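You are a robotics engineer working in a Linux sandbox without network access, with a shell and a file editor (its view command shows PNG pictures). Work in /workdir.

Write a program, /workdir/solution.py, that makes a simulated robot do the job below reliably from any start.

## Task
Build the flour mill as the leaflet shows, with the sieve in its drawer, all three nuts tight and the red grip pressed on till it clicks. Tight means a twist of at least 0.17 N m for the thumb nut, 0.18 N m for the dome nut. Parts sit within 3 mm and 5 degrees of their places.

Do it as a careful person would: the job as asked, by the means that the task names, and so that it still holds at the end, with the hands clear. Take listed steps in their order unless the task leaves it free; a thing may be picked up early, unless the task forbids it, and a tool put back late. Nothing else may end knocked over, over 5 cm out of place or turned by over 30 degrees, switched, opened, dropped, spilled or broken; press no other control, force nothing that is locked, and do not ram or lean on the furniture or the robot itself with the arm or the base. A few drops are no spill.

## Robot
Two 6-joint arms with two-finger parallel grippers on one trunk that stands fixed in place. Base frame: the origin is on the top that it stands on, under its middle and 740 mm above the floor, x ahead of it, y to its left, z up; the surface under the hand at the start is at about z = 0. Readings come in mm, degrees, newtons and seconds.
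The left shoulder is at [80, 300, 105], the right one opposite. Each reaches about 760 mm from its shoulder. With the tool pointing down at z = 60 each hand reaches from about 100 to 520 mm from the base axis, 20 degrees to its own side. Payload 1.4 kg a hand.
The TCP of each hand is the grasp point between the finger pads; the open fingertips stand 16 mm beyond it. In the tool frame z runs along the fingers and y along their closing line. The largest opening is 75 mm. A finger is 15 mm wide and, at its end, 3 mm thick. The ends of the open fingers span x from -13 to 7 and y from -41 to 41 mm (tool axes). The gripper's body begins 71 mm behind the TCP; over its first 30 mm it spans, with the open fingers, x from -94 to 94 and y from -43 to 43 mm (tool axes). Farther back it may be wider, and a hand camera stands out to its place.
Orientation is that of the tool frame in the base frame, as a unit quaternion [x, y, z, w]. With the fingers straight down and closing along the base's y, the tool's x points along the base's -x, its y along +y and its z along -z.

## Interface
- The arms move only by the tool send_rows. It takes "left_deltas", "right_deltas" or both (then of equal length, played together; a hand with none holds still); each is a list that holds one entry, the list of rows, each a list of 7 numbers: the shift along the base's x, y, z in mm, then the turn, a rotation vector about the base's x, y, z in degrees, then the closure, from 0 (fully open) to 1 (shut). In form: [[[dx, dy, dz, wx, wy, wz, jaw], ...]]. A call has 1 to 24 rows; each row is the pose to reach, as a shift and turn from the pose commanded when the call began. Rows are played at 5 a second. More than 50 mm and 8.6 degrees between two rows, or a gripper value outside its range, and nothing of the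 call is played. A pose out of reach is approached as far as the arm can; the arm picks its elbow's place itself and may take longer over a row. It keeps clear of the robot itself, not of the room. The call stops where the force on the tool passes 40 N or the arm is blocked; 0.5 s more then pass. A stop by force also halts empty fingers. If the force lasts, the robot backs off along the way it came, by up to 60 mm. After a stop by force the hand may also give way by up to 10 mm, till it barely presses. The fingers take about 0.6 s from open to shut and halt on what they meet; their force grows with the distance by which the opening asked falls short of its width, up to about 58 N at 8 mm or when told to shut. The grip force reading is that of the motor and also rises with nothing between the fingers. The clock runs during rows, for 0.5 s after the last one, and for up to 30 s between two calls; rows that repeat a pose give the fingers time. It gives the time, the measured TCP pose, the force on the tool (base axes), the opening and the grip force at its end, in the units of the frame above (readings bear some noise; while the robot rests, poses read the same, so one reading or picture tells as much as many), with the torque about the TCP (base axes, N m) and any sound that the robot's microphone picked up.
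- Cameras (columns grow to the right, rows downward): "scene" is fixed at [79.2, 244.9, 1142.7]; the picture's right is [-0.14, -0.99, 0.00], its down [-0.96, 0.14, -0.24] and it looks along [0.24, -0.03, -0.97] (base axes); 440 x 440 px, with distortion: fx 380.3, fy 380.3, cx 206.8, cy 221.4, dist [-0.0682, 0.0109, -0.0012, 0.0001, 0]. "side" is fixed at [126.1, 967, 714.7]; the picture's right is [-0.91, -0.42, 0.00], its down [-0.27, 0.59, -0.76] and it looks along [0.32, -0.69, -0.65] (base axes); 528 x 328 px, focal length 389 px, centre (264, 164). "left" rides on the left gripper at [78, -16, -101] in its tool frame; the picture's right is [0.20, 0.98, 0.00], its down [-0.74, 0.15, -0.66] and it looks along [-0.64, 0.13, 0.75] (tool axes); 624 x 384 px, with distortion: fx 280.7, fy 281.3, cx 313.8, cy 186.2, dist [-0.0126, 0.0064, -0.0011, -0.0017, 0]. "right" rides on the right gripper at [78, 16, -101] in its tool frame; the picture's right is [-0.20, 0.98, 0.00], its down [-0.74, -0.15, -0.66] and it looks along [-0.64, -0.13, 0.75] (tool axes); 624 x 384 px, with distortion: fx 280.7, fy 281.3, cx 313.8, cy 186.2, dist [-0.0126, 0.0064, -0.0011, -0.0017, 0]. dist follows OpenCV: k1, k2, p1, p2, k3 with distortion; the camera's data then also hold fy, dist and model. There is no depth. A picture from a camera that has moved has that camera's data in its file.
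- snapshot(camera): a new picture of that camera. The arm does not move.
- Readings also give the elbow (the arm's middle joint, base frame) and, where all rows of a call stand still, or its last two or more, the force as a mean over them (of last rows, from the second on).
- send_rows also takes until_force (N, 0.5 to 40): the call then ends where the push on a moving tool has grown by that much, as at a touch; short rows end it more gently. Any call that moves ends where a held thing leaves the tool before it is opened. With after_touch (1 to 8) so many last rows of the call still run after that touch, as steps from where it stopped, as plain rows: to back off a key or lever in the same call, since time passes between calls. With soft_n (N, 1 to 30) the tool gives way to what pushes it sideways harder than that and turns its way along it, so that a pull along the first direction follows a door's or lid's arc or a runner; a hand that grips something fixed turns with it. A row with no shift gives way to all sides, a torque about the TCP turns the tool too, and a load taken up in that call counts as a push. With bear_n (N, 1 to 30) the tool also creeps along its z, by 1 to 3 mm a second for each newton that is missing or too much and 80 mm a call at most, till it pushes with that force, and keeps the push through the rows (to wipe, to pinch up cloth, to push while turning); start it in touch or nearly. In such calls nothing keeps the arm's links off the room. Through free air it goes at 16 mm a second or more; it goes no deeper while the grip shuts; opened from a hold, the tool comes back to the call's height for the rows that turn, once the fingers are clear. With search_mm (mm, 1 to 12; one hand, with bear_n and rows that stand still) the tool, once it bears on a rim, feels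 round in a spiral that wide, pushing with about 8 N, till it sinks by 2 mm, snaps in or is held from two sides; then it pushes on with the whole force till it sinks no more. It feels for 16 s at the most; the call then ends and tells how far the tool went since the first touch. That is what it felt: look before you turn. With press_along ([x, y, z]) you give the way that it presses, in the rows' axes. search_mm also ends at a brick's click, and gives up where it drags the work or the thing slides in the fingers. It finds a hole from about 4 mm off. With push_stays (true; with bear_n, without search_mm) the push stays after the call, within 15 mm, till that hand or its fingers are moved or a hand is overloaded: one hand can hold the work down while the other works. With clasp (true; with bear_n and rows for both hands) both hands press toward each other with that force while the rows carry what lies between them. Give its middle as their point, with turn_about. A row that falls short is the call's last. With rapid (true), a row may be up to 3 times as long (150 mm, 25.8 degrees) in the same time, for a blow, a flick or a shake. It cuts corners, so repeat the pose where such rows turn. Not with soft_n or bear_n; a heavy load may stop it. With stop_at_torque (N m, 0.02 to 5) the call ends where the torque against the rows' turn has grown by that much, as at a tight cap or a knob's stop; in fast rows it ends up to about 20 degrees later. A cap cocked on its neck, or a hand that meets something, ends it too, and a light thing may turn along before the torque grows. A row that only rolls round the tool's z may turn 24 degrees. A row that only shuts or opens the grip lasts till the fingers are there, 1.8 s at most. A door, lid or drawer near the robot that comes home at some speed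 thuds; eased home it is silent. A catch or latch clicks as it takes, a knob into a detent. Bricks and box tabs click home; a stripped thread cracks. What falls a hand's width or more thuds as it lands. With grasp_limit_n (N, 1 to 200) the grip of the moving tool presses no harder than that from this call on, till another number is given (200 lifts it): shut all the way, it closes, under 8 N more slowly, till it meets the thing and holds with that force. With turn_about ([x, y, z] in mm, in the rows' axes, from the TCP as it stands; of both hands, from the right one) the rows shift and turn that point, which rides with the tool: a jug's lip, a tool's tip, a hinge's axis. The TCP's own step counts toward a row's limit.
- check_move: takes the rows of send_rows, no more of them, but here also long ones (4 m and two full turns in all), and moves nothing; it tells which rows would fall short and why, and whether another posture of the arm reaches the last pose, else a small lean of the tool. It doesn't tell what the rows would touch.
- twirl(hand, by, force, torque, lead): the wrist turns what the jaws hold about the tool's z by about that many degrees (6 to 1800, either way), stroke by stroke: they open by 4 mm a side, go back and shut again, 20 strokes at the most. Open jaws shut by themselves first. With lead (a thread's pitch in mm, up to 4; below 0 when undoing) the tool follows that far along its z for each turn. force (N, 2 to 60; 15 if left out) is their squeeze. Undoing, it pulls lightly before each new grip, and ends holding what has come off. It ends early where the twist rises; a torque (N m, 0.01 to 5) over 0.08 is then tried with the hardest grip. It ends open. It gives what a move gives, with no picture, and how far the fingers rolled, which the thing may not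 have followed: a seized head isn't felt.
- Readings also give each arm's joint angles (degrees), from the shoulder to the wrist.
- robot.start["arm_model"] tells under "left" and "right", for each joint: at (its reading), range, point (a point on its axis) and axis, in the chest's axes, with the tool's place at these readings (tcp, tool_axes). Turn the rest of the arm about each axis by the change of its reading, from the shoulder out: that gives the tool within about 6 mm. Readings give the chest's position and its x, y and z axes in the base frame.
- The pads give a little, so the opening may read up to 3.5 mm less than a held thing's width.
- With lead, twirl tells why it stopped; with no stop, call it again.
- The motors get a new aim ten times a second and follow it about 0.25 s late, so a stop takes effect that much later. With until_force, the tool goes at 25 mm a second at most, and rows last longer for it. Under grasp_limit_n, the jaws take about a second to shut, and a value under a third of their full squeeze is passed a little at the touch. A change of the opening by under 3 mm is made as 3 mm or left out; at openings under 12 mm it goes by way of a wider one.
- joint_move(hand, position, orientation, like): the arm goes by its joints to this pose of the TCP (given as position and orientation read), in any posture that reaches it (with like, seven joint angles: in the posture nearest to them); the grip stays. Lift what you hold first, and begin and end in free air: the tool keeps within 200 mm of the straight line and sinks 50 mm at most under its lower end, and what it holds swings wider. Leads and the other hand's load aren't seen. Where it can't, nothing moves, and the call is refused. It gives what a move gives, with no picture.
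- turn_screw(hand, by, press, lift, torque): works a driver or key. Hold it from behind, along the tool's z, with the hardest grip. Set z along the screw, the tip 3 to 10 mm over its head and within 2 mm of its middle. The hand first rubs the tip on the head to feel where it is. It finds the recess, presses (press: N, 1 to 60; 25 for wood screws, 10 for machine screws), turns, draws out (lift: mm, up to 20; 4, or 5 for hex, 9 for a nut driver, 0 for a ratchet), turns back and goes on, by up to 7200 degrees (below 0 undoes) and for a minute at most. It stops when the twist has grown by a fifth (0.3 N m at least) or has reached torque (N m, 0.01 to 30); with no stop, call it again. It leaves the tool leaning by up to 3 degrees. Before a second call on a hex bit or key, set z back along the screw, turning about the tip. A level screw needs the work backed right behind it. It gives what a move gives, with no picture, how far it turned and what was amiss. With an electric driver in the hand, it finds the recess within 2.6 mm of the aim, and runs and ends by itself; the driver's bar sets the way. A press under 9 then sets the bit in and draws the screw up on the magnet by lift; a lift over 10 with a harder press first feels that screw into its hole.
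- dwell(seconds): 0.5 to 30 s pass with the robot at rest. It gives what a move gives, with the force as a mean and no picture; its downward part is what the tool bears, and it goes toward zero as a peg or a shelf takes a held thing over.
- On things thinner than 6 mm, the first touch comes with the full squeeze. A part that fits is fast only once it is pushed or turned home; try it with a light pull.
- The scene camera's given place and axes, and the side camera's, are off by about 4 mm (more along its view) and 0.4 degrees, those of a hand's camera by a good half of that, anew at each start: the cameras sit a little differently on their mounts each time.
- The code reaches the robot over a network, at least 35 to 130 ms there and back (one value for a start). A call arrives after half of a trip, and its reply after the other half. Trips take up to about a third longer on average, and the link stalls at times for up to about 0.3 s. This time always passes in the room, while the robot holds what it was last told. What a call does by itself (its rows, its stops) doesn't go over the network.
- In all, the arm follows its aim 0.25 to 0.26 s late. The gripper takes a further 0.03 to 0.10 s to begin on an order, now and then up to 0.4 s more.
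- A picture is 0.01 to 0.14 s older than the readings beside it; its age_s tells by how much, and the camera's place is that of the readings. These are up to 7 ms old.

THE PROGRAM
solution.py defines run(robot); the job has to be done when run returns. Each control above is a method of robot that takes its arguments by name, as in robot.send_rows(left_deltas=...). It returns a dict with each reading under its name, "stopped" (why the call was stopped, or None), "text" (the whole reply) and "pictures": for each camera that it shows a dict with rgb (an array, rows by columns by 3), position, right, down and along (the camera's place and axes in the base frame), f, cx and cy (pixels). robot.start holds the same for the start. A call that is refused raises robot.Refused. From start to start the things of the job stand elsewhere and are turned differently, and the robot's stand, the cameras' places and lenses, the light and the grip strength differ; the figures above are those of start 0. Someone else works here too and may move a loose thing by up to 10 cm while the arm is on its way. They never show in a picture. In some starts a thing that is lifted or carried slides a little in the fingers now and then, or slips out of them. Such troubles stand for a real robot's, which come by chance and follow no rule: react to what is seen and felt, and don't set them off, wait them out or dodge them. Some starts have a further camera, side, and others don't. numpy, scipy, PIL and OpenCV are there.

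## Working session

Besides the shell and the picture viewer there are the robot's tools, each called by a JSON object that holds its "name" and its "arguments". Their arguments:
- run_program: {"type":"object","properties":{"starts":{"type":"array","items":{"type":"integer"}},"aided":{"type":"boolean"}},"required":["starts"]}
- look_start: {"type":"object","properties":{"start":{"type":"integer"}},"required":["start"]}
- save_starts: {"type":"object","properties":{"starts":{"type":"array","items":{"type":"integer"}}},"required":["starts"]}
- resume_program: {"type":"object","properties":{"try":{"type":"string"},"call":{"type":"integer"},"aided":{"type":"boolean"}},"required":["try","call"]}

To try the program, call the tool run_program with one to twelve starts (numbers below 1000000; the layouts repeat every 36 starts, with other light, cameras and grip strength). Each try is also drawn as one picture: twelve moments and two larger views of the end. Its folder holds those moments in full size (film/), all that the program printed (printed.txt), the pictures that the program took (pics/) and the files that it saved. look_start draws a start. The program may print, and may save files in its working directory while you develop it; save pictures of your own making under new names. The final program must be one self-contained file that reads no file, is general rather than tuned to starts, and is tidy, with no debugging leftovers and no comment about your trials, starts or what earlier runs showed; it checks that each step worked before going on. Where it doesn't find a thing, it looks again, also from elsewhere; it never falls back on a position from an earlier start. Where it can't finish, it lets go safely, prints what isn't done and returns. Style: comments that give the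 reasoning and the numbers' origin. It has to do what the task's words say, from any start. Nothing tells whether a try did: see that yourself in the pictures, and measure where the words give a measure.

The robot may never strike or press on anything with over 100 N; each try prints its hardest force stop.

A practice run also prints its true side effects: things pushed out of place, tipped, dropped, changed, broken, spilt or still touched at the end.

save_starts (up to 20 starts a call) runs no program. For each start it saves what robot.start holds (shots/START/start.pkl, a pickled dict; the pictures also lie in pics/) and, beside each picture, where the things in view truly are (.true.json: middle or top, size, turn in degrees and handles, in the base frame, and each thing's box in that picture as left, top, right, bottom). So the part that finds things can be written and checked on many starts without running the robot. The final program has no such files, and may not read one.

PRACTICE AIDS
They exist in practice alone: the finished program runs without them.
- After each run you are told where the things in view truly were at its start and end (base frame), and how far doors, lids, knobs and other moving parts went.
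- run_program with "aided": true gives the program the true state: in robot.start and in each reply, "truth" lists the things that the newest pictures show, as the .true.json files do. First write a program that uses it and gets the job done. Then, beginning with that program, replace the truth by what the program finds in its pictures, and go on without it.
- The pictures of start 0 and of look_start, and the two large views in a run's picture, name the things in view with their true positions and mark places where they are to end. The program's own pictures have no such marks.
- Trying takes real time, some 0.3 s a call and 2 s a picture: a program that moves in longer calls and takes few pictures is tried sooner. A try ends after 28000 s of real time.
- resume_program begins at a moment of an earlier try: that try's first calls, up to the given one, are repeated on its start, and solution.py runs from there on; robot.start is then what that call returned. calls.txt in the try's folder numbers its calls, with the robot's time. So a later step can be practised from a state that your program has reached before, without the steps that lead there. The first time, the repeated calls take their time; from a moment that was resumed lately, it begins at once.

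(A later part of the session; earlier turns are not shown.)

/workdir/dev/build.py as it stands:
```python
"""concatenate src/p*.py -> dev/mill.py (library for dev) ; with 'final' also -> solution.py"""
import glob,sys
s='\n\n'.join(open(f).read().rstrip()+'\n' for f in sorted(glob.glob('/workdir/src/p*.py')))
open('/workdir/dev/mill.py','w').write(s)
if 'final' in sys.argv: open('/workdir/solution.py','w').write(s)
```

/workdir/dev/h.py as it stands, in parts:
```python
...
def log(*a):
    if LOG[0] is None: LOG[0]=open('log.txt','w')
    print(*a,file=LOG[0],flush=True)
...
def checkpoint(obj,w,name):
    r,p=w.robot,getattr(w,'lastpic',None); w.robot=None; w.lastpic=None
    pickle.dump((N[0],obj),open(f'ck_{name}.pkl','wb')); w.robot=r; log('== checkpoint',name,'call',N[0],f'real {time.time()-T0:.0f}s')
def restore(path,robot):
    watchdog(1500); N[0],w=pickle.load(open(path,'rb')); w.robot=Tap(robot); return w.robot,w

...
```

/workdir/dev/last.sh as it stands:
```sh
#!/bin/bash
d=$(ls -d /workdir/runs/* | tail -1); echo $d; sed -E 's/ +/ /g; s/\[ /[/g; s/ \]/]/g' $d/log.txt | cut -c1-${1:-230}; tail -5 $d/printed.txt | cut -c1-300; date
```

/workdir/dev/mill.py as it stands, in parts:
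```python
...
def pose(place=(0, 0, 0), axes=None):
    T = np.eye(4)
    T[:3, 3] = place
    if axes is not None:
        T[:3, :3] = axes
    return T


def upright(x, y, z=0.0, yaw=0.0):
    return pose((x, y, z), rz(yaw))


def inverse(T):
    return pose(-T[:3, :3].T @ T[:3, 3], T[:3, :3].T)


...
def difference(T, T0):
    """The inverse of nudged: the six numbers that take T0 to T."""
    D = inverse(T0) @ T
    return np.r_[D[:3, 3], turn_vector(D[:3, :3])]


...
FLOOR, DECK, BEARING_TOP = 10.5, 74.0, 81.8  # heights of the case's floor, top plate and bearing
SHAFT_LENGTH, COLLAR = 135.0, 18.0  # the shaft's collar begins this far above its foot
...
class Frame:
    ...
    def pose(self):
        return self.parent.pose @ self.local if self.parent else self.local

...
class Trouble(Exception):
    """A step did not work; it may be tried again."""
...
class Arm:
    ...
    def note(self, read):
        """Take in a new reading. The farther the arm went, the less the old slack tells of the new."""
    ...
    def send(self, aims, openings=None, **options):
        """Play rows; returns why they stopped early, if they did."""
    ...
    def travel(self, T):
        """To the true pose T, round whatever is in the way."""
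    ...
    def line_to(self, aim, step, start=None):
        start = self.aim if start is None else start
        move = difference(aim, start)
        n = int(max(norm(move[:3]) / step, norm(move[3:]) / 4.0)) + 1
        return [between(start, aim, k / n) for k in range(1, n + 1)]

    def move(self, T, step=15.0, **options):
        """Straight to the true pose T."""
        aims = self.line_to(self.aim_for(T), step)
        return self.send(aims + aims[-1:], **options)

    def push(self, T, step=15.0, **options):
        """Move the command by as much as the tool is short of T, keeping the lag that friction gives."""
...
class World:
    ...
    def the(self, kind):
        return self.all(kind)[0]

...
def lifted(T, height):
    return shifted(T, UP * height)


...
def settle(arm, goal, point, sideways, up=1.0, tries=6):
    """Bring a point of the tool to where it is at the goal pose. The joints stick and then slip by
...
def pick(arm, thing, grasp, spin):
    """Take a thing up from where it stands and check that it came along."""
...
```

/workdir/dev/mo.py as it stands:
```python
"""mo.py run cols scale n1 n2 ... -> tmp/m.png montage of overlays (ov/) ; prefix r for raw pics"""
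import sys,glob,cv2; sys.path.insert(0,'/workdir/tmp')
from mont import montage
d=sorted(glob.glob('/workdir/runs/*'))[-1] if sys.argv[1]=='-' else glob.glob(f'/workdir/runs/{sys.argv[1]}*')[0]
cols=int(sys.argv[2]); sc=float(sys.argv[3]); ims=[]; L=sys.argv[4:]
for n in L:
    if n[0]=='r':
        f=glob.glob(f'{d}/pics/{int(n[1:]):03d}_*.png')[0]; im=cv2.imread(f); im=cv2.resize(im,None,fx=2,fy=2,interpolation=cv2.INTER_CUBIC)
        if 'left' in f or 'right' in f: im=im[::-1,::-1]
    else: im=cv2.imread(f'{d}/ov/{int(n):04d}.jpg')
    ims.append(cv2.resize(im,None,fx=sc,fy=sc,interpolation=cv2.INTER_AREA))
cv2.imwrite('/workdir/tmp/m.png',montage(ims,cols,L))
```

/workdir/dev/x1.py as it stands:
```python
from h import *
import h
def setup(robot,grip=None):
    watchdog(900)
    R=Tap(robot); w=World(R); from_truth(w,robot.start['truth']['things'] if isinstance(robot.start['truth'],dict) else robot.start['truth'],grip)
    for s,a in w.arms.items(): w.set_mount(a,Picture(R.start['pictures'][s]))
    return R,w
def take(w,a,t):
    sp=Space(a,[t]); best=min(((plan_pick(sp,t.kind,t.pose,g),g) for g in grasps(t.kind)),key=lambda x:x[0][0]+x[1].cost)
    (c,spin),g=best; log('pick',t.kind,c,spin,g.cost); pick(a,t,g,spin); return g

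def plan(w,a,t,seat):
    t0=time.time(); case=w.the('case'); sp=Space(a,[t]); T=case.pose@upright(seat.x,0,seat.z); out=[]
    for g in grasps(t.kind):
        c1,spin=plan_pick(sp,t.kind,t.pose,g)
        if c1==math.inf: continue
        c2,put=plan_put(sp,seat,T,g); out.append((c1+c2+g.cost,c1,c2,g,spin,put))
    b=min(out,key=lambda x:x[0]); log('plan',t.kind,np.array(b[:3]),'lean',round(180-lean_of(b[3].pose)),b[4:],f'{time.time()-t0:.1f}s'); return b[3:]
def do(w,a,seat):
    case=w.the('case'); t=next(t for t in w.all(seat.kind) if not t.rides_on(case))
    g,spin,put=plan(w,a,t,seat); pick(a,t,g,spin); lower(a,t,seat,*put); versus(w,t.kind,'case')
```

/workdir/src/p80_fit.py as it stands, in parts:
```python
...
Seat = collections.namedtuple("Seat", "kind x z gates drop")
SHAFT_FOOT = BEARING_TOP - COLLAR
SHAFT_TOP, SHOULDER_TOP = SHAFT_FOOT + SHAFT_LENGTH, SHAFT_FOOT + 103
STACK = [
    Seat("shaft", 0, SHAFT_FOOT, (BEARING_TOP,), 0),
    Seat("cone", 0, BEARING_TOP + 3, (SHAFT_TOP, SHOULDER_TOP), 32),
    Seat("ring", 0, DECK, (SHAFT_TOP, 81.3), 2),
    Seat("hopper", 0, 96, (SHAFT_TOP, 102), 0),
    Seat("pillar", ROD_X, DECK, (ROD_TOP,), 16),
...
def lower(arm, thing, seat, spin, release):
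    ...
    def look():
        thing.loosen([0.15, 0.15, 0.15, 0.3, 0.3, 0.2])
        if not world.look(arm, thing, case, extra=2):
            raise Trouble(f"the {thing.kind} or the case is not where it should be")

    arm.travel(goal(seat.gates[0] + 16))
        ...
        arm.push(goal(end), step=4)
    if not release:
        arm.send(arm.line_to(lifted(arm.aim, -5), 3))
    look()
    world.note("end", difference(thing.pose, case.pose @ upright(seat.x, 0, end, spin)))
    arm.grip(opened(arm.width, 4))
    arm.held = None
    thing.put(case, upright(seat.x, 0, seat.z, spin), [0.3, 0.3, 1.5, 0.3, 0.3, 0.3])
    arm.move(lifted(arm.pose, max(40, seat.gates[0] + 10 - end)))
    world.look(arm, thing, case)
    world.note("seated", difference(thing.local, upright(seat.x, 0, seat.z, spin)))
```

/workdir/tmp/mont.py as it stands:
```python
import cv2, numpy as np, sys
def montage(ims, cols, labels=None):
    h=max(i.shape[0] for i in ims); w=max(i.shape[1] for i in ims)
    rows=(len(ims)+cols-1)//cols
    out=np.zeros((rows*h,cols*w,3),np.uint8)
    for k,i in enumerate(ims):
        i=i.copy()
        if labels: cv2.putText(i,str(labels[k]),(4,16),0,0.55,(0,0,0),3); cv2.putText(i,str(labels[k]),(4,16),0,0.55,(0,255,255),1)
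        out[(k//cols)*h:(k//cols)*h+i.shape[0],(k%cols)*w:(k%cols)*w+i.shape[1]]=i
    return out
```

```bash
/workdir/dev/last.sh | tail -n +14
```

```text
51 t=61 l 1 d [0. 0. 0. 0. 0. 0.] j1.00 got [0.1 0.4 0.5] [-0. 0. 0.1] z 92.5 w 11.0 57.9 F [0.1 0. -0.2] M [-0.03, -0.02, 0.0] 
52 look 0.9s shaft n158 e0.58 f-1.00 s2 d0.7
53 t=63 l 4 d [-0.5 -0. 23.8 0.1 0.5 -0.] j1.00 got [-2. 1.1 24.9] [0.4 0.8 0.] z 117.4 w 10.9 58.3 F [-2. -0.2 -1.3] M [-0.01, -0.05, 0.0] 
54 look 0.9s shaft n169 e0.60 f-1.00 s0 d0.3
55 t=68 l 20 d [-100.1 144.8 62.1 -0.5 0.7 22.7] j1.00 got [-100.3 141.9 63.3] [-0.5 1.2 22.7] z 180.7 w 10.9 57.5 F [0.5 -1.1 -0.2] M [0.0, 0.04, 0.04] 
56 look 1.2s case n548 e0.61 f0.62 s7 d1.6 | rack n105 e0.68 f0.56 s3 d0.7 | hopper n194 e0.61 f0.62 s2 d0.5 | shaft n184 e0.54 f-1.00 s2 d0.5
57 t=70 l 3 d [2.8 3.6 -7.9 0.2 -0.9 0.4] j1.00 got [2.7 2.3 -7.5] [0.2 -0.9 0.2] z 173.2 w 10.9 57.8 F [0.4 -0.6 -0.1] M [-0.02, 0.05, -0.01] 
58 look 0.9s case n571 e0.60 f0.62 s1 d0.5 | rack n106 e0.70 f0.53 s1 d0.3 | pillar n77 e0.68 f0.26 s2 d0.5 | shaft n187 e0.54 f-1.00 s2 d0.4
59 t=72 l 2 d [0.2 1.2 -3.1 0. 0. 0.] j1.00 got [0. 2.7 -4.4] [0. 0.2 0.4] z 168.8 w 10.9 58.1 F [0.7 0. -1.] M [0.01, 0.03, 0.0] 
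60 t=73 l 2 d [0.6 -1.5 1.2 -0. 0. -0.] j1.00 got [0.2 -0.1 0.1] [0. 0. 0.] z 168.9 w 10.9 58.2 F [-0.1 -0.4 -2.6] M [-0.02, -0.04, 0.01] 
61 t=74 l 2 d [0.4 -1.4 1.1 -0. 0. -0.] j1.00 got [0.8 -1.2 2.] [-0.1 -0.4 -0.1] z 170.9 w 10.9 58.0 F [-0.4 -0.6 -2.] M [-0.02, 0.0, -0.04] 
62 t=75 l 2 d [-0.7 -0.1 -0.6 -0. 0. -0.] j1.00 got [-0.1 0. 0.] [0. 0. 0.] z 170.9 w 10.9 58.0 F [0.3 -0.3 -1.5] M [0.01, -0.01, -0.04] 
63 t=76 l 2 d [-0.6 -0.1 -0.6 0. 0. -0.] j1.00 got [-0.1 -0.4 0.] [0. -0. -0.1] z 170.9 w 10.9 58.3 F [-0.8 1.4 -2.1] M [0.01, -0.02, -0.08] 
64 t=77 l 2 d [-0.5 0.2 -0.6 0. 0. 0.] j1.00 got [-0.3 1. -0.2] [-0.1 0. 0.2] z 170.7 w 10.9 57.8 F [0.7 -0.8 -0.5] M [-0.03, 0.02, -0.02] 
 * aligned [0.3 0.7 2.7 0.2 -0.6 -0.]
65 t=79 l 8 d [0. 0. -12. 0. 0. 0.] j1.00 got [0. -0.4 -12.8] [-0.1 0.2 -0.] z 157.9 w 10.9 58.3 F [2.5 -1.6 1.] M [0.01, 0.07, 0.0] 
 * sank to -10.041412241866752
66 t=81 l 4 d [0.3 -0.1 -8. -0. 0.3 0.] j1.00 got [-0.2 -0.9 -6.3] [0.1 -0. -0.1] z 151.6 w 10.9 58.5 F [0.9 -0.9 1.] M [0.01, 0.07, -0.02] 
67 t=82 l 2 d [0.5 0.8 -1.7 -0.1 0.3 0.1] j1.00 got [0. 0.9 -0.2] [-0.1 0. 0.1] z 151.4 w 10.9 58.0 F [-0.9 0. 0.6] M [0.04, 0.03, 0.0] 
68 t=83 l 2 d [0. 0. -5. 0. 0. 0.] j1.00 got [-0.2 0.1 -0.2] [0.1 -0.1 0.1] z 151.2 w 10.9 57.7 F [1.3 0.4 4.9] M [0.04, 0.17, 0.01] 
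69 look 1.0s case n707 e0.58 f0.62 s1 d0.4 | rack n101 e0.70 f0.55 s0 d0.2 | pillar n80 e0.67 f0.39 s2 d0.4 | shaft n173 e0.56 f-1.00 s2 d0.4
 * end [0. 0.4 2.1 0.1 -0.9 -0.]
70 t=84 l 1 d [0. 0. 0. 0. 0. 0.] j0.75 got [0.2 0.3 -1.7] [-0.1 -0.2 -0.] z 149.5 w 18.9 0.0 F [0.6 -0.9 2.7] M [-0.02, 0.07, 0.03] 
71 t=86 l 4 d [-2. -0.7 42.6 -0. 0.3 0.] j0.75 got [-0.3 -0.8 39.8] [0. -0.5 -0.1] z 189.3 w 18.9 0.1 F [-1.2 0.6 -0.2] M [0.01, 0.0, -0.01] 
72 look 1.0s case n471 e0.60 f0.59 s2 d0.9 | rack n97 e0.68 f0.53 s0 d0.2 | hopper n160 e0.61 f0.59 s3 d0.7 | shaft n224 e0.48 f-1.00 s2 d1.1
 * seated [0. -0.1 1.1 0. -0.3 -0.]
 truth case [377.0, 239.0, 85.0] [0.0, 170.0] yaw -52.0 tilt 0 | est [376.8 238.5 0.] yaw -52.3 lean 0.0
 truth shaft [377.0, 239.0, 132.0] [65.0, 200.0] yaw -65.0 tilt 0 | est [376.8 238.5 64.9] yaw -7.3 lean 0.3
== checkpoint shaft call 72 real 28s
plan cone [7.3 1.6 4.7] lean 45 (270, (75, np.float64(20.0))) 1.6s
73 t=89 l 1 d [0. 0. 0. 0. 0. 0.] j0.31 got [-0.1 0.1 -0.2] [0. 0.5 -0.] z 189.1 w 50.9 0.0 F [-1.8 0.3 -1.3] M [0.01, 0.0, -0.02] 
74 t=93 l 18 d [-160.9 -6.5 -110.9 3.3 -17.7 36.3] j0.31 got [-159.5 -6.4 -109.4] [3.4 -17.1 36.2] z 79.7 w 50.9 0.1 F [1.6 0.1 0.3] M [-0.03, 0.09, -0.03] 
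75 look 1.2s case n977 e0.60 f0.52 s13 d3.7 | drawer n460 e0.59 f0.55 s12 d1.2 | cone n145 e0.56 f0.56 s2 d0.5
76 t=96 l 5 d [2.4 0.6 -38.6 -0.1 -0.5 0.] j0.31 {'until_force': 14} got [1.1 -0.9 -38.3] [-0.4 -0.9 0.] z 41.4 w 50.9 0.0 F [0.5 -0.1 -0.3] M [0.02, 0.03, 0.0] 
77 look 0.9s case n819 e0.61 f0.34 s11 d1.4 | cone n160 e0.54 f0.47 s3 d0.8
78 t=98 l 3 d [-0.2 -0. -18.6 -0.2 0.2 -0.] j0.31 {'until_force': 14} got [-1.2 0.9 -18.7] [0.2 0.2 -0.] z 22.7 w 50.9 0.1 F [-0.5 0.3 1.4] M [-0.02, 0.05, -0.02] 
79 look 1.0s case n676 e0.64 f0.34 s9 d1.3 | cone n165 e0.49 f0.28 s1 d0.4
80 t=100 l 2 d [1.3 1. -4.1 0. -0. -0.] j0.31 got [2. 1.7 -4.] [-0.1 -0.2 0.1] z 18.7 w 50.9 0.0 F [-0.8 -1.4 0.6] M [0.02, -0.01, 0.05] 
81 t=101 l 1 d [0. 0. 0. 0. 0. 0.] j1.00 got [0.5 0.2 0.3] [-0.1 -0.1 -0.1] z 19.0 w 34.8 57.7 F [-0.6 -0.6 0.8] M [0.02, 0.04, -0.03] 
82 look 0.8s cone n162 e0.51 f0.27 s4 d0.8
83 t=103 l 5 d [0. -0. 31.6 -0.1 -0.1 -0.1] j1.00 got [-0.3 1.6 26.5] [0.2 0.2 -0.] z 45.5 w 34.8 58.3 F [-0.9 0.6 -0.8] M [-0.03, -0.02, 0.0] 
84 look 0.8s cone n160 e0.65 f0.34 s2 d0.4
85 t=105 l 2 d [-0.7 1.6 5.2 0.2 0.2 0.] j1.00 got [0.1 0.7 5.1] [0.2 0.1 -0.] z 50.6 w 34.8 57.9 F [-0.4 0.1 -1.7] M [0.0, -0.05, 0.03] 
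86 t=110 l 19 d [153.9 -2.9 183.9 0.6 -3.1 -8.5] j1.00 got [152. -4.8 185.7] [0.2 -2.6 -8.7] z 236.3 w 34.8 57.9 F [-0.3 -0.9 -1.3] M [-0.04, 0.07, 0.03] 
87 look 1.1s case n82 e0.45 f-1.00 s4 d1.8 | cone n164 e0.69 f0.48 s2 d0.1 | bridge n102 e0.61 f0.57 s3 d2.5
88 t=112 l 3 d [0.9 2. -11.7 0.6 -0.9 0.1] j1.00 got [1.2 2.4 -11.1] [0.8 -0.8 0.4] z 225.2 w 34.8 57.6 F [2.5 -1.6 2.8] M [0.0, 0.03, 0.03] 
89 look 1.1s case n99 e0.51 f-1.00 s2 d0.8 | cone n163 e0.68 f0.40 s0 d0.1 | bridge n101 e0.60 f0.61 s3 d1.5 | shaft n105 e0.58 f-1.00 s6 d0.6
90 t=113 l 2 d [0.2 0. -2.4 0. 0. 0.] j1.00 got [0. -0.6 -2.8] [0.1 -0.1 -0.2] z 222.4 w 34.8 57.8 F [1. -1.4 0.5] M [-0.02, 0.01, -0.01] 
 * aligned [-0.4 -0.1 1.8 0.3 0.1 0.1]
91 t=116 l 9 d [0. 0. -12. 0. 0. 0.] j1.00 got [0.4 0.5 -13.2] [0.1 0.1 0.] z 209.2 w 34.8 58.3 F [0.9 0.7 0.6] M [0.0, 0.02, -0.03] 
 * sank to -11.517465977476803
92 t=117 l 4 d [-0.4 -0.2 -16.4 -0.3 -0.3 -0.] j1.00 got [-0.7 -0.1 -16.8] [-0.3 -0.4 -0.1] z 192.4 w 34.8 58.6 F [1.4 -1.1 1.2] M [0.02, 0.04, -0.04] 
93 look 0.9s case n280 e0.56 f0.70 s2 d0.6 | cone n143 e0.58 f0.24 s1 d0.2 | bridge n104 e0.60 f0.63 s2 d0.9 | shaft n114 e0.68 f-1.00 s1 d0.3
 * aligned [0.2 0.2 2.6 -0.4 -0.1 -0.]
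94 t=120 l 8 d [0. 0. -12. 0. 0. 0.] j1.00 got [0.9 0.4 -10.6] [-0.1 -0.2 0.1] z 181.8 w 34.8 58.1 F [-0.2 -0.7 0.8] M [0.01, 0.02, 0.03] 
 * sank to -7.755110128411104
95 t=124 l 15 d [-1. -0.3 -54.4 0.4 0.5 -0.] j1.00 got [-0.7 -0.3 -52.7] [0.3 0.3 0.] z 129.1 w 34.8 58.1 F [0.2 -0.3 0.8] M [-0.03, 0.02, 0.02] 
96 t=125 l 2 d [-0.5 -0.3 -1.7 0.1 0.1 0.] j1.00 got [-0.4 -0.1 -2.] [-0.1 -0. -0.1] z 127.1 w 34.8 58.1 F [0. 0. 0.2] M [0.01, 0.07, -0.01] 
97 look 1.0s case n732 e0.57 f0.61 s3 d1.1 | cone n132 e0.63 f0.41 s0 d0.1 | bridge n113 e0.57 f0.65 s1 d0.9 | shaft n146 e0.60 f-1.00 s3 d0.3
 * end [0.8 0.3 -1. -0.1 0. -0.1]
98 t=126 l 1 d [0. 0. 0. 0. 0. 0.] j0.43 got [0.1 0.3 -0.4] [-0. 0.1 0.] z 126.7 w 42.8 0.0 F [-0.9 0.4 -0.6] M [0.01, 0.01, 0.02] 
99 t=129 l 8 d [0.3 -0. 103.3 -0.1 0.4 -0.1] j0.43 got [0.9 0.2 103.6] [-0.1 -0.1 -0.1] z 230.3 w 42.8 0.1 F [-1.4 0.3 -1.5] M [-0.02, -0.03, 0.04] 
100 look 0.9s case n87 e0.55 f-1.00 s2 d1.1 | bridge n99 e0.62 f0.62 s3 d1.8
 * seated [0. 0. 0. 0. 0. 0.]
 truth case [377.0, 239.0, 85.0] [0.0, 170.0] yaw -52.0 tilt 0 | est [376.8 238.7 0.] yaw -52.3 lean 0.0
 truth cone [377.0, 239.0, 100.0] [87.0, 113.0] yaw 111.0 tilt 0 | est [376.8 238.7 84.8] yaw 22.7 lean 0.0
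== checkpoint cone call 100 real 59s
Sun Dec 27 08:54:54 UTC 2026
```

```bash
cd /workdir; export PYTHONPATH=$PYTHONPATH:/workdir/tmp:/workdir/dev:/workdir/src OMP_NUM_THREADS=1
python - <<'E'
p='src/p80_fit.py'; s=open(p).read()
s=s.replace("SHAFT_FOOT = BEARING_TOP - COLLAR\n","SHAFT_FOOT = 64.8\n").replace('BEARING_TOP + 3, (SH','86.8, (SH')
s=s.replace('''    arm.move(lifted(arm.pose, max(40, seat.gates[0] + 10 - end)))
    world.look(arm, thing, case)
    world.note("seated", difference(thing.local, upright(seat.x, 0, seat.z, spin)))
''','''    arm.move(lifted(arm.pose, 12))
    world.look(arm, thing, case)
    world.note("seated", difference(thing.local, upright(seat.x, 0, seat.z, spin)))
    arm.move(lifted(arm.pose, max(25, seat.gates[0] - end)))
''')
open(p,'w').write(s)
E
python dev/build.py
cat > solution.py <<'E'
import sys; sys.path.insert(0,'/workdir/dev')
from x1 import *
def run(robot):
    R,w=restore('/workdir/runs/014_start0/ck_cone.pkl',robot); a=w.arms['left']; case=w.the('case')
    w.the('cone').local[2,3]=86.8
    for n,seat in enumerate(STACK[2:7]):
        do(w,a,seat); checkpoint(w,w,seat.kind+str(n))
E
cat > dev/brief.sh <<'E'
#!/bin/bash
/workdir/dev/last.sh ${1:-200} | grep -vE '^[0-9]+ t=' 
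E
chmod +x dev/brief.sh
```

```text
(no output)
```

{"name": "resume_program", "arguments": {"try": "014_start0", "call": 100, "aided": true}}

```text
start 0: the program crashed; ended at 276 s after 106 calls; force stops 0; side effects: ml pillar0 is still touched; picture: runs/015_start0/film.png
truly, at the start (base frame, mm): mill case middle [398.0, 226.0, 85.0], turned -91.0 degrees; flour drawer middle [185.0, 432.0, 24.0], turned 13.0 degrees; flour sieve middle [353.0, 386.0, 10.0], turned 175.0 degrees; mill shaft middle [480.0, 94.0, 72.0], turned -89.0 degrees; grinding cone middle [227.0, 244.0, 13.0], turned 120.0 degrees; grinding ring middle [264.0, 83.0, 14.0], turned 20.0 degrees; mill hopper middle [476.0, -16.0, 23.0], turned -91.0 degrees; pillar middle [368.0, 91.0, 41.0], turned -89.0 degrees; pillar middle [424.0, 93.0, 41.0], turned -89.0 degrees; bridge bar middle [390.0, 584.0, 5.0], turned 3.0 degrees; bearing bush middle [154.0, 114.0, 9.0], turned 124.0 degrees; copper spacer middle [450.0, -101.0, 5.0], turned -49.0 degrees; crank middle [607.0, 546.0, 12.0], turned 104.0 degrees; thumb nut middle [309.0, 2.0, 6.0], turned -82.0 degrees; thumb nut middle [372.0, -57.0, 6.0], turned -23.0 degrees; dome nut middle [208.0, -104.0, 12.0], turned -16.0 degrees
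truly, at the end (base frame, mm): mill case middle [377.0, 239.0, 85.0], turned -52.0 degrees; flour drawer middle [185.0, 432.0, 24.0], turned 13.0 degrees; flour sieve middle [345.0, 395.0, 10.0], turned 172.0 degrees; mill shaft middle [377.0, 239.0, 132.0], turned -65.0 degrees; grinding cone middle [376.0, 239.0, 100.0], turned 111.0 degrees; grinding ring middle [377.0, 238.0, 88.0], turned 112.0 degrees; mill hopper middle [378.0, 239.0, 117.0], turned -81.0 degrees; pillar middle [410.0, 193.0, 222.0], turned -82.0 degrees; pillar middle [423.0, 93.0, 41.0], turned -89.0 degrees; bridge bar middle [390.0, 584.0, 5.0], turned 3.0 degrees; bearing bush middle [154.0, 114.0, 9.0], turned 124.0 degrees; copper spacer middle [450.0, -101.0, 5.0], turned -49.0 degrees; crank middle [607.0, 546.0, 12.0], turned 104.0 degrees; thumb nut middle [309.0, 2.0, 6.0], turned -82.0 degrees; thumb nut middle [372.0, -57.0, 6.0], turned -23.0 degrees; dome nut middle [208.0, -104.0, 12.0], turned -16.0 degrees
Traceback (most recent call last):
  File "solution.py", line 7, in run
    do(w,a,seat); checkpoint(w,w,seat.kind+str(n))
    ~~^^^^^^^^^^
  File "/workdir/dev/x1.py", line 21, in do
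    g,spin,put=plan(w,a,t,seat); pick(a,t,g,spin); lower(a,t,seat,*put); versus(w,t.kind,'case')
                                                   ~~~~~^^^^^^^^^^^^^^^
  File "/workdir/dev/mill.py", line 1477, in lower
    look()
    ~~~~^^
  File "/workdir/dev/mill.py", line 1474, in look
    raise Trouble(f"the {thing.kind} or the case is not where it should be")
mill.Trouble: the pillar or the case is not where it should be
```

```bash
/workdir/dev/brief.sh
```

```text
/workdir/runs/015_start0
plan ring [3.6 0.1 3.] lean 50 (285, (90, np.float64(2.0))) 3.3s
104 look 1.2s rack n238 e0.73 f0.26 s3 d1.1 | ring n246 e0.57 f0.48 s2 d0.4 | pillar n95 e0.60 f0.56 s1 d0.3
106 look 1.0s rack n241 e0.74 f0.45 s5 d1.3 | ring n360 e0.54 f0.26 s2 d0.3
108 look 1.1s rack n208 e0.74 f0.52 s7 d1.3 | ring n373 e0.57 f0.24 s6 d0.8
111 look 1.1s ring n352 e0.52 f0.24 s1 d0.6
113 look 1.0s ring n349 e0.55 f0.24 s0 d0.2
117 look 1.0s case n69 e0.49 f-1.00 s1 d1.1 | ring n352 e0.62 f0.57 s1 d0.1 | bridge n147 e0.58 f0.63 s4 d2.4
119 look 0.9s case n64 e0.49 f-1.00 s2 d0.4 | ring n351 e0.64 f0.47 s0 d0.1 | bridge n153 e0.59 f0.62 s1 d0.6
 * aligned [0.5 -0. 1.9 0.3 0.1 -0.1]
 * sank to -8.536195976863212
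125 look 1.1s case n566 e0.54 f0.67 s5 d0.8 | ring n325 e0.64 f0.54 s2 d0.3 | bridge n160 e0.50 f0.60 s1 d0.5
 * aligned [0.1 0.3 1.1 -0. -0.1 -0.2]
 * sank to -7.409255264658654
133 look 1.8s case n632 e0.50 f0.69 s18 d0.3 | ring n215 e0.56 f0.51 s0 d0.1 | cone n45 e0.65 f0.29 s2 d0.4 | bridge n147 e0.47 f0.58 s2 d0.7
 * end [1. 0.2 -1.3 -0.3 0. 0.3]
136 look 1.3s case n528 e0.54 f0.75 s4 d0.7 | ring n238 e0.55 f0.55 s9 d0.7 | cone n81 e0.47 f0.45 s1 d0.2 | bridge n160 e0.49 f0.61 s1 d0.5
 * seated [0.3 0.3 -0.3 -0.1 0.6 0.]
 truth case [377.0, 239.0, 85.0] [0.0, 170.0] yaw -52.0 tilt 0 | est [376.8 238.9 0.] yaw -52.3 lean 0.0
 truth ring [376.0, 238.0, 88.0] [74.0, 102.0] yaw 112.0 tilt 0 | est [376.9 239.2 73.7] yaw 37.7 lean 0.6
== checkpoint ring0 call 137 real 75s
plan hopper [0.3 0.2 0.] lean 30 (60, (30, np.float64(0.0))) 1.1s
140 look 1.2s hopper n332 e0.66 f0.65 s6 d1.9 | spacer n75 e0.68 f0.63 s3 d1.0
142 look 1.1s hopper n438 e0.66 f0.69 s8 d0.7 | spacer n98 e0.55 f0.37 s1 d0.4
144 look 0.9s hopper n449 e0.67 f0.65 s7 d0.8 | spacer n103 e0.54 f0.31 s0 d0.1
150 look 1.0s hopper n406 e0.67 f0.66 s6 d0.9
152 look 1.2s hopper n412 e0.67 f0.72 s0 d0.2
155 look 1.5s case n103 e0.57 f0.72 s3 d2.1 | hopper n412 e0.64 f0.76 s1 d0.2 | crank n58 e0.56 f0.62 s2 d2.9 | shaft n58 e0.51 f-1.00 s0 d0.3
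157 look 1.0s case n118 e0.56 f0.75 s2 d0.5 | hopper n412 e0.64 f0.73 s0 d0.1 | crank n59 e0.60 f0.64 s1 d0.9 | shaft n56 e0.57 f-1.00 s0 d0.2
 * aligned [-0.2 0.4 2.4 -0.1 0.4 -0.2]
 * sank to -10.334293082524908
161 look 1.1s case n416 e0.58 f0.71 s2 d0.6 | hopper n388 e0.62 f0.73 s4 d0.4 | rack n109 e0.65 f0.67 s0 d0.2
 * aligned [0.6 0.1 1.7 -0. -0.4 0.]
 * sank to -1.6174797598111894
169 look 1.1s case n400 e0.61 f0.72 s2 d0.8 | hopper WIDE n393 e0.65 f0.71 s4 d3.5 | rack n103 e0.69 f0.61 s0 d0.2 | ring n26 e0.54 f0.65 s0 d0.2
 * blocked at [1.8 -0.3 -0.3 1.2 2.5 0.2]
172 look 1.4s case n377 e0.56 f0.77 s6 d1.1 | hopper n394 e0.65 f0.67 s3 d0.4 | rack n91 e0.69 f0.67 s0 d0.2 | ring BAD n33 e0.39 f0.57 s6 d0.5
 * aligned [-0.4 0.2 1.5 -0.3 0.2 0.3]
 * sank to -0.5429620355425016
177 look 1.7s case n384 e0.55 f0.81 s8 d1.1 | hopper WIDE n396 e0.64 f0.65 s1 d2.1 | rack n79 e0.65 f0.64 s1 d0.3 | ring n61 e0.50 f0.50 s2 d0.3
 * blocked at [4.1 1.4 -0. 0.3 0.5 0.3]
180 look 1.0s case n386 e0.56 f0.72 s5 d0.9 | hopper n399 e0.67 f0.67 s2 d0.2 | rack n81 e0.71 f0.67 s0 d0.2 | ring n29 e0.54 f0.55 s1 d0.2
 * aligned [-0. -0.5 1.6 -0.2 0.5 -0.1]
 * sank to -7.70433115338561
188 look 1.2s case n454 e0.56 f0.73 s2 d0.2 | hopper n398 e0.66 f0.57 s16 d0.7 | rack n79 e0.62 f0.67 s0 d0.1
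 * end [0.1 -0.6 -2.1 0. 0.2 -0.]
191 look 1.5s case n333 e0.57 f0.73 s3 d0.7 | hopper n460 e0.60 f0.65 s6 d2.2 | rack n76 e0.67 f0.65 s1 d0.2
 * seated [-0. -0.3 -2.1 -0. 0.5 0.]
 truth case [377.0, 239.0, 85.0] [0.0, 170.0] yaw -52.0 tilt 0 | est [376.8 238.9 0.] yaw -52.3 lean 0.0
 truth hopper [378.0, 239.0, 117.0] [94.0, 140.0] yaw -81.0 tilt 0 | est [376.6 238.6 93.9] yaw -22.3 lean 0.5
== checkpoint hopper1 call 192 real 127s
plan pillar [3.7 0.1 3.6] lean 30 (45, (15, np.float64(16.0))) 2.6s
195 look 1.0s rack n154 e0.61 f0.44 s2 d1.1 | pillar n103 e0.76 f0.45 s4 d0.7 | pillar n94 e0.76 f0.34 s1 d0.4
197 look 1.0s rack n243 e0.64 f0.61 s8 d1.4 | pillar n127 e0.76 f0.38 s7 d0.8
199 look 1.0s rack n268 e0.69 f0.51 s6 d0.8 | pillar n135 e0.80 f0.33 s4 d0.4
202 look 0.9s pillar WIDE n99 e0.84 f0.27 s0 d0.7
204 look 0.8s pillar n142 e0.86 f0.36 s1 d0.8
206 look 1.2s case BAD n28 e0.40 f-1.00 s0 d0.2 | pillar n140 e0.74 f0.49 s3 d0.6 | spacer n45 e0.62 f0.44 s1 d1.7
    look()
    ~~~~^^
  File "/workdir/dev/mill.py", line 1474, in look
    raise Trouble(f"the {thing.kind} or the case is not where it should be")
mill.Trouble: the pillar or the case is not where it should be
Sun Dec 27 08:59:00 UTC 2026
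```

```bash
cd /workdir; dev/last.sh 170 | awk '$1>=160 && $1<=190' | grep -v look; python dev/mo.py - 2 0.7 119 169 191 206
```

```text
160 t=221 l 15 d [-2.6 -0.1 -83.4 -0.1 -0.6 0.2] j1.00 got [-4.2 1.4 -83.3] [-0.2 -0.6 -0.] z 163.6 w 3.4 58.4 F [1.6 0.1 -0.2] M [-0.04, 0.03, -0.02] 
162 t=223 l 2 d [1.4 -2.2 -2. -0. 0. 0.] j1.00 got [0.9 -0.6 0.] [-0. -0.2 0.] z 163.6 w 3.4 57.9 F [-0.7 1. 0.3] M [-0.06, 0.01, -0.02] 
163 t=224 l 2 d [0.2 -1.2 -1.9 -0. 0. 0.] j1.00 got [0.7 -2.6 -1.4] [-0. -0.1 -0.] z 162.2 w 3.4 58.0 F [-0.4 0.3 0.2] M [-0.05, 0.06, -0.02] 
164 t=225 l 2 d [-0.6 1.4 -0.5 0. 0. -0.] j1.00 got [-0.8 0.6 -1.7] [0. 0.2 0.] z 160.5 w 3.4 57.6 F [-0.2 0.9 -0.9] M [-0.05, 0.05, -0.02] 
165 t=226 l 2 d [0.3 0.5 0.8 0. 0. -0.] j1.00 got [0.3 1.4 0.] [0.1 -0. 0.1] z 160.5 w 3.4 58.0 F [-0.4 0.2 -1.7] M [-0.07, 0.07, 0.03] 
166 t=227 l 2 d [0.1 -0.5 0.8 -0. 0. 0.] j1.00 got [-0.1 -0.4 0.] [0. -0. -0.1] z 160.5 w 3.4 57.6 F [-1.2 0. -1.6] M [-0.04, 0.03, 0.0] 
167 t=228 l 2 d [0.1 -0.2 0.8 -0. 0. 0.] j1.00 got [0.6 -0.3 0.9] [-0.1 -0.2 -0.] z 161.4 w 3.4 58.4 F [-0.5 0.8 -2.6] M [-0.06, 0.02, -0.05] 
168 t=230 l 8 d [0. -0. -12. 0. 0. 0.] j1.00 got [2.4 -2.5 -3.6] [0. -1.2 0.2] z 157.8 w 3.4 58.0 F [-0.1 -0.1 3.4] M [0.05, 0.17, 0.02] 
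170 t=232 l 2 d [0. 0. 12. 0. 0. 0.] j1.00 got [-2. 0.3 2.8] [0.3 1. -0.] z 160.6 w 3.4 57.8 F [-1.4 1.5 -1.9] M [-0.07, 0.03, -0.04] 
171 t=233 l 2 d [-1.2 3. 2.8 -2.4 -2.8 -0.3] j1.00 got [-1.2 3.2 4.5] [-2.3 -2.6 0.1] z 165.1 w 3.4 57.4 F [1.1 -0.7 -0.1] M [-0.01, 0.01, 0.03] 
173 t=234 l 2 d [1.1 0.4 -3. 0. 0. -0.] j1.00 got [1.1 0.9 -2.3] [-0.1 -0.2 0.1] z 162.8 w 3.4 57.5 F [0.4 -1.3 -0.1] M [-0.06, 0.05, 0.03] 
174 t=236 l 2 d [-0. -0.4 -1. -0. 0. 0.] j1.00 got [0. 0.5 -1.5] [0. 0.1 -0.] z 161.3 w 3.4 57.6 F [0.4 -1.4 0.1] M [-0.03, 0.04, 0.02] 
175 t=237 l 2 d [0.1 -0.9 0.5 -0. 0. 0.] j1.00 got [-0.3 -0.5 0.] [0. -0. -0.1] z 161.3 w 3.4 57.7 F [0.2 -0.3 -1.2] M [-0.07, 0.02, 0.0] 
176 t=239 l 9 d [0. 0. -12. 0. 0. 0.] j1.00 got [3.9 -1.6 -2.] [-0.6 -2.1 -0.] z 159.3 w 3.4 58.0 F [-0.1 0.6 4.5] M [0.11, 0.19, 0.0] 
178 t=241 l 3 d [0. -0. 12. 0. 0. 0.] j1.00 got [-2.4 1. 0.1] [0.6 1.7 0.] z 159.4 w 3.4 58.6 F [-0.6 1.8 -2.8] M [-0.04, -0.03, -0.01] 
179 t=242 l 2 d [-2.4 -0.4 4. -1. -2. -0.4] j1.00 got [-2.3 -0.1 3.9] [-0.8 -1.4 -0.4] z 163.3 w 3.4 58.5 F [1.4 0.2 -0.2] M [-0.05, 0.02, 0.01] 
181 t=244 l 2 d [0.6 0.1 -1.2 0. 0. -0.] j1.00 got [-0.3 -0.8 0.] [0. -0. -0.1] z 163.3 w 3.4 58.0 F [1.3 -0.3 -0.6] M [-0.01, 0.02, -0.01] 
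182 t=245 l 2 d [0.9 1. -1.5 0. -0. -0.] j1.00 got [0.2 1.4 -1.6] [0. 0.1 -0.] z 161.7 w 3.4 57.5 F [0.4 -1.4 -0.6] M [-0.05, 0.06, 0.02] 
183 t=246 l 2 d [0.8 -0.4 0.1 -0. 0. -0.] j1.00 got [0.4 -0.9 -0.3] [-0. -0.2 0.] z 161.4 w 3.4 58.0 F [-0.6 0.2 -0.7] M [-0.03, 0.07, 0.02] 
184 t=248 l 9 d [0. 0. -12. 0. 0. 0.] j1.00 got [-0.6 0.2 -9.2] [-0.1 0.1 0.1] z 152.2 w 3.4 58.0 F [-0.3 -0.5 0.5] M [0.01, 0.06, 0.04] 
185 t=249 l 2 d [0.3 0.1 1.5 0.1 -0.7 0.1] j1.00 got [0. 0.3 0.] [-0.1 -0.2 0.1] z 152.2 w 3.4 58.1 F [-0.3 0. 1.9] M [0.04, 0.06, 0.03] 
186 t=250 l 2 d [0.3 -0.2 1.5 0.2 -0.4 -0.] j1.00 got [0. -0.2 0.1] [0.1 -0. -0.1] z 152.3 w 3.4 57.7 F [0.1 0.4 0.1] M [0.0, 0.11, 0.02] 
187 t=251 l 2 d [0. -0. -5. 0. 0. 0.] j1.00 got [0. -0.6 -0.5] [-0.1 -0.7 -0.1] z 151.8 w 3.4 58.2 F [0.5 -0.4 3.1] M [0.07, 0.19, 0.04] 
189 t=254 l 1 d [0. 0. 0. 0. 0. 0.] j0.85 got [3.5 -1.2 1.8] [-0.3 -0.8 -0.1] z 153.6 w 11.4 0.0 F [0.3 -0.1 1.5] M [-0.02, 0.09, -0.03] 
190 t=255 l 2 d [-1.5 -1.7 12.9 -0.4 0.8 0.1] j0.85 got [0.4 -0.8 10.5] [-0.1 0. -0.1] z 164.1 w 11.4 0.1 F [-0.7 0.8 -1.2] M [-0.04, -0.03, -0.06] 
```

View /workdir/tmp/m.png

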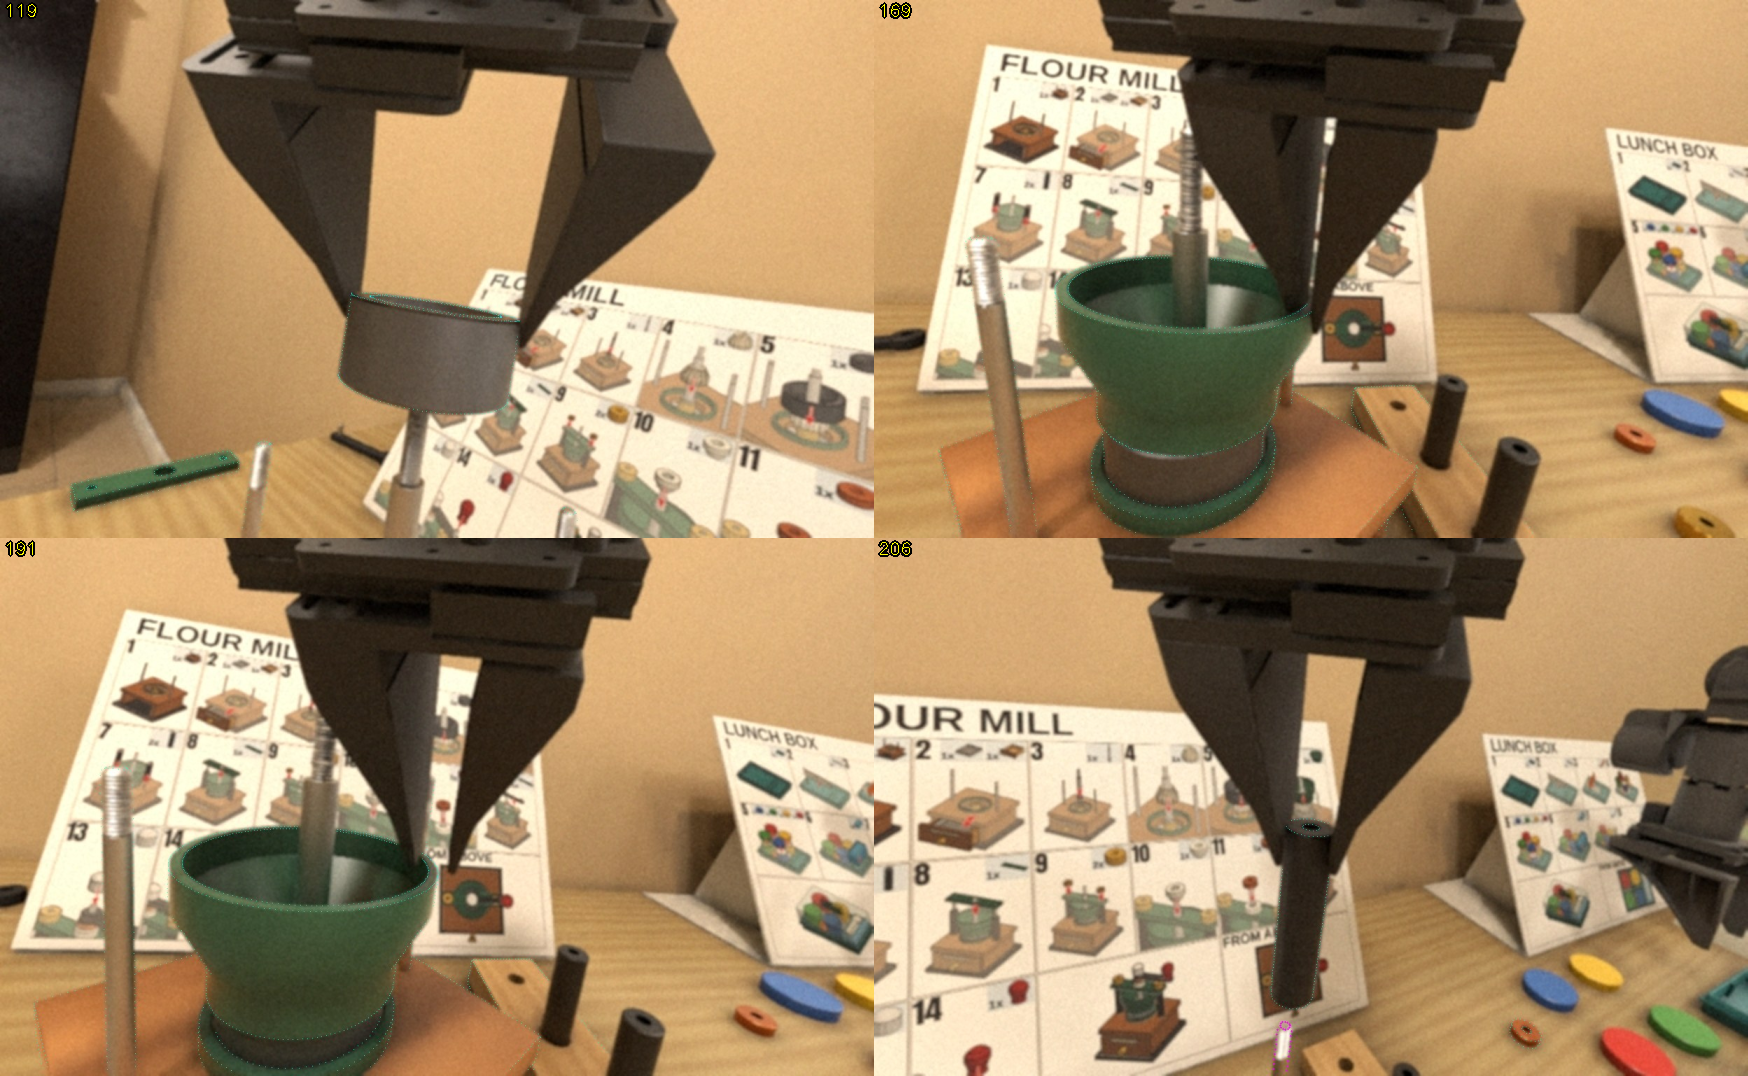

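```bash
cd /workdir; export PYTHONPATH=$PYTHONPATH:/workdir/tmp:/workdir/dev:/workdir/src OMP_NUM_THREADS=1
python - <<'E'
p='src/p80_fit.py'; s=open(p).read()
s=s.replace('Seat("hopper", 0, 96,','Seat("hopper", 0, 94,')
s=s.replace('''        if not world.look(arm, thing, case, extra=2):
            raise Trouble(f"the {thing.kind} or the case is not where it should be")''','''        world.look(arm, thing, case, extra=2)
        if not world.seen[thing]:
            raise Trouble(f"the {thing.kind} is not in the fingers")''')
open(p,'w').write(s)
E
python dev/build.py
cat > solution.py <<'E'
import sys; sys.path.insert(0,'/workdir/dev')
from x1 import *
def run(robot):
    R,w=restore('/workdir/runs/015_start0/ck_hopper1.pkl',robot); a=w.arms['left']; case=w.the('case')
    seat=STACK[4]; t=w.the('pillar'); g,spin,(sp,rel)=plan(w,a,t,seat); pick(a,t,g,spin)
    goal=lambda z,dx=0,dy=0: case.pose@upright(seat.x+dx,dy,z,sp)@inverse(t.local)
    off=lambda: log('   off',difference(t.pose,case.pose@upright(seat.x,0,170,sp)))
    a.travel(goal(186)); w.look(a,t,case); a.push(goal(174)); w.look(a,t,case); checkpoint(w,w,'p')
    for dx,dy in ((0,0),(2,1),(-2,1),(0,-2.5)):
        settle(a,goal(172,dx,dy),t.local[:3,3],.5); off()
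        if dx or dy: a.send([a.aim]*2,bear_n=6,search_mm=4,press_along=[0,0,-1]); log(R.last['text'].split('\n')[0][:300])
        else: a.send(a.line_to(lifted(a.aim,-12),1.5))
        off(); w.look(a,t,case); off()
        a.move(goal(176),step=8); w.look(a,t,case); off()
E
```

```text
(no output)
```

{"name": "resume_program", "arguments": {"try": "015_start0", "call": 192, "aided": true}}

```text
start 0: the program ran to its end; ended at 348 s after 53 calls; force stops 0; side effects: ml pillar0 is still touched; picture: runs/016_start0/film.png
truly, at the start (base frame, mm): mill case middle [398.0, 226.0, 85.0], turned -91.0 degrees; flour drawer middle [185.0, 432.0, 24.0], turned 13.0 degrees; flour sieve middle [353.0, 386.0, 10.0], turned 175.0 degrees; mill shaft middle [480.0, 94.0, 72.0], turned -89.0 degrees; grinding cone middle [227.0, 244.0, 13.0], turned 120.0 degrees; grinding ring middle [264.0, 83.0, 14.0], turned 20.0 degrees; mill hopper middle [476.0, -16.0, 23.0], turned -91.0 degrees; pillar middle [368.0, 91.0, 41.0], turned -89.0 degrees; pillar middle [424.0, 93.0, 41.0], turned -89.0 degrees; bridge bar middle [390.0, 584.0, 5.0], turned 3.0 degrees; bearing bush middle [154.0, 114.0, 9.0], turned 124.0 degrees; copper spacer middle [450.0, -101.0, 5.0], turned -49.0 degrees; crank middle [607.0, 546.0, 12.0], turned 104.0 degrees; thumb nut middle [309.0, 2.0, 6.0], turned -82.0 degrees; thumb nut middle [372.0, -57.0, 6.0], turned -23.0 degrees; dome nut middle [208.0, -104.0, 12.0], turned -16.0 degrees
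truly, at the end (base frame, mm): mill case middle [377.0, 239.0, 85.0], turned -52.0 degrees; flour drawer middle [185.0, 432.0, 24.0], turned 13.0 degrees; flour sieve middle [345.0, 395.0, 10.0], turned 172.0 degrees; mill shaft middle [377.0, 239.0, 132.0], turned -65.0 degrees; grinding cone middle [376.0, 239.0, 100.0], turned 111.0 degrees; grinding ring middle [377.0, 239.0, 88.0], turned 115.0 degrees; mill hopper middle [378.0, 239.0, 117.0], turned -81.0 degrees; pillar middle [403.0, 196.0, 209.0], turned -82.0 degrees; pillar middle [424.0, 93.0, 41.0], turned -89.0 degrees; bridge bar middle [390.0, 584.0, 5.0], turned 3.0 degrees; bearing bush middle [154.0, 114.0, 9.0], turned 124.0 degrees; copper spacer middle [450.0, -101.0, 5.0], turned -49.0 degrees; crank middle [607.0, 546.0, 12.0], turned 104.0 degrees; thumb nut middle [309.0, 2.0, 6.0], turned -82.0 degrees; thumb nut middle [372.0, -57.0, 6.0], turned -23.0 degrees; dome nut middle [208.0, -104.0, 12.0], turned -16.0 degrees
```

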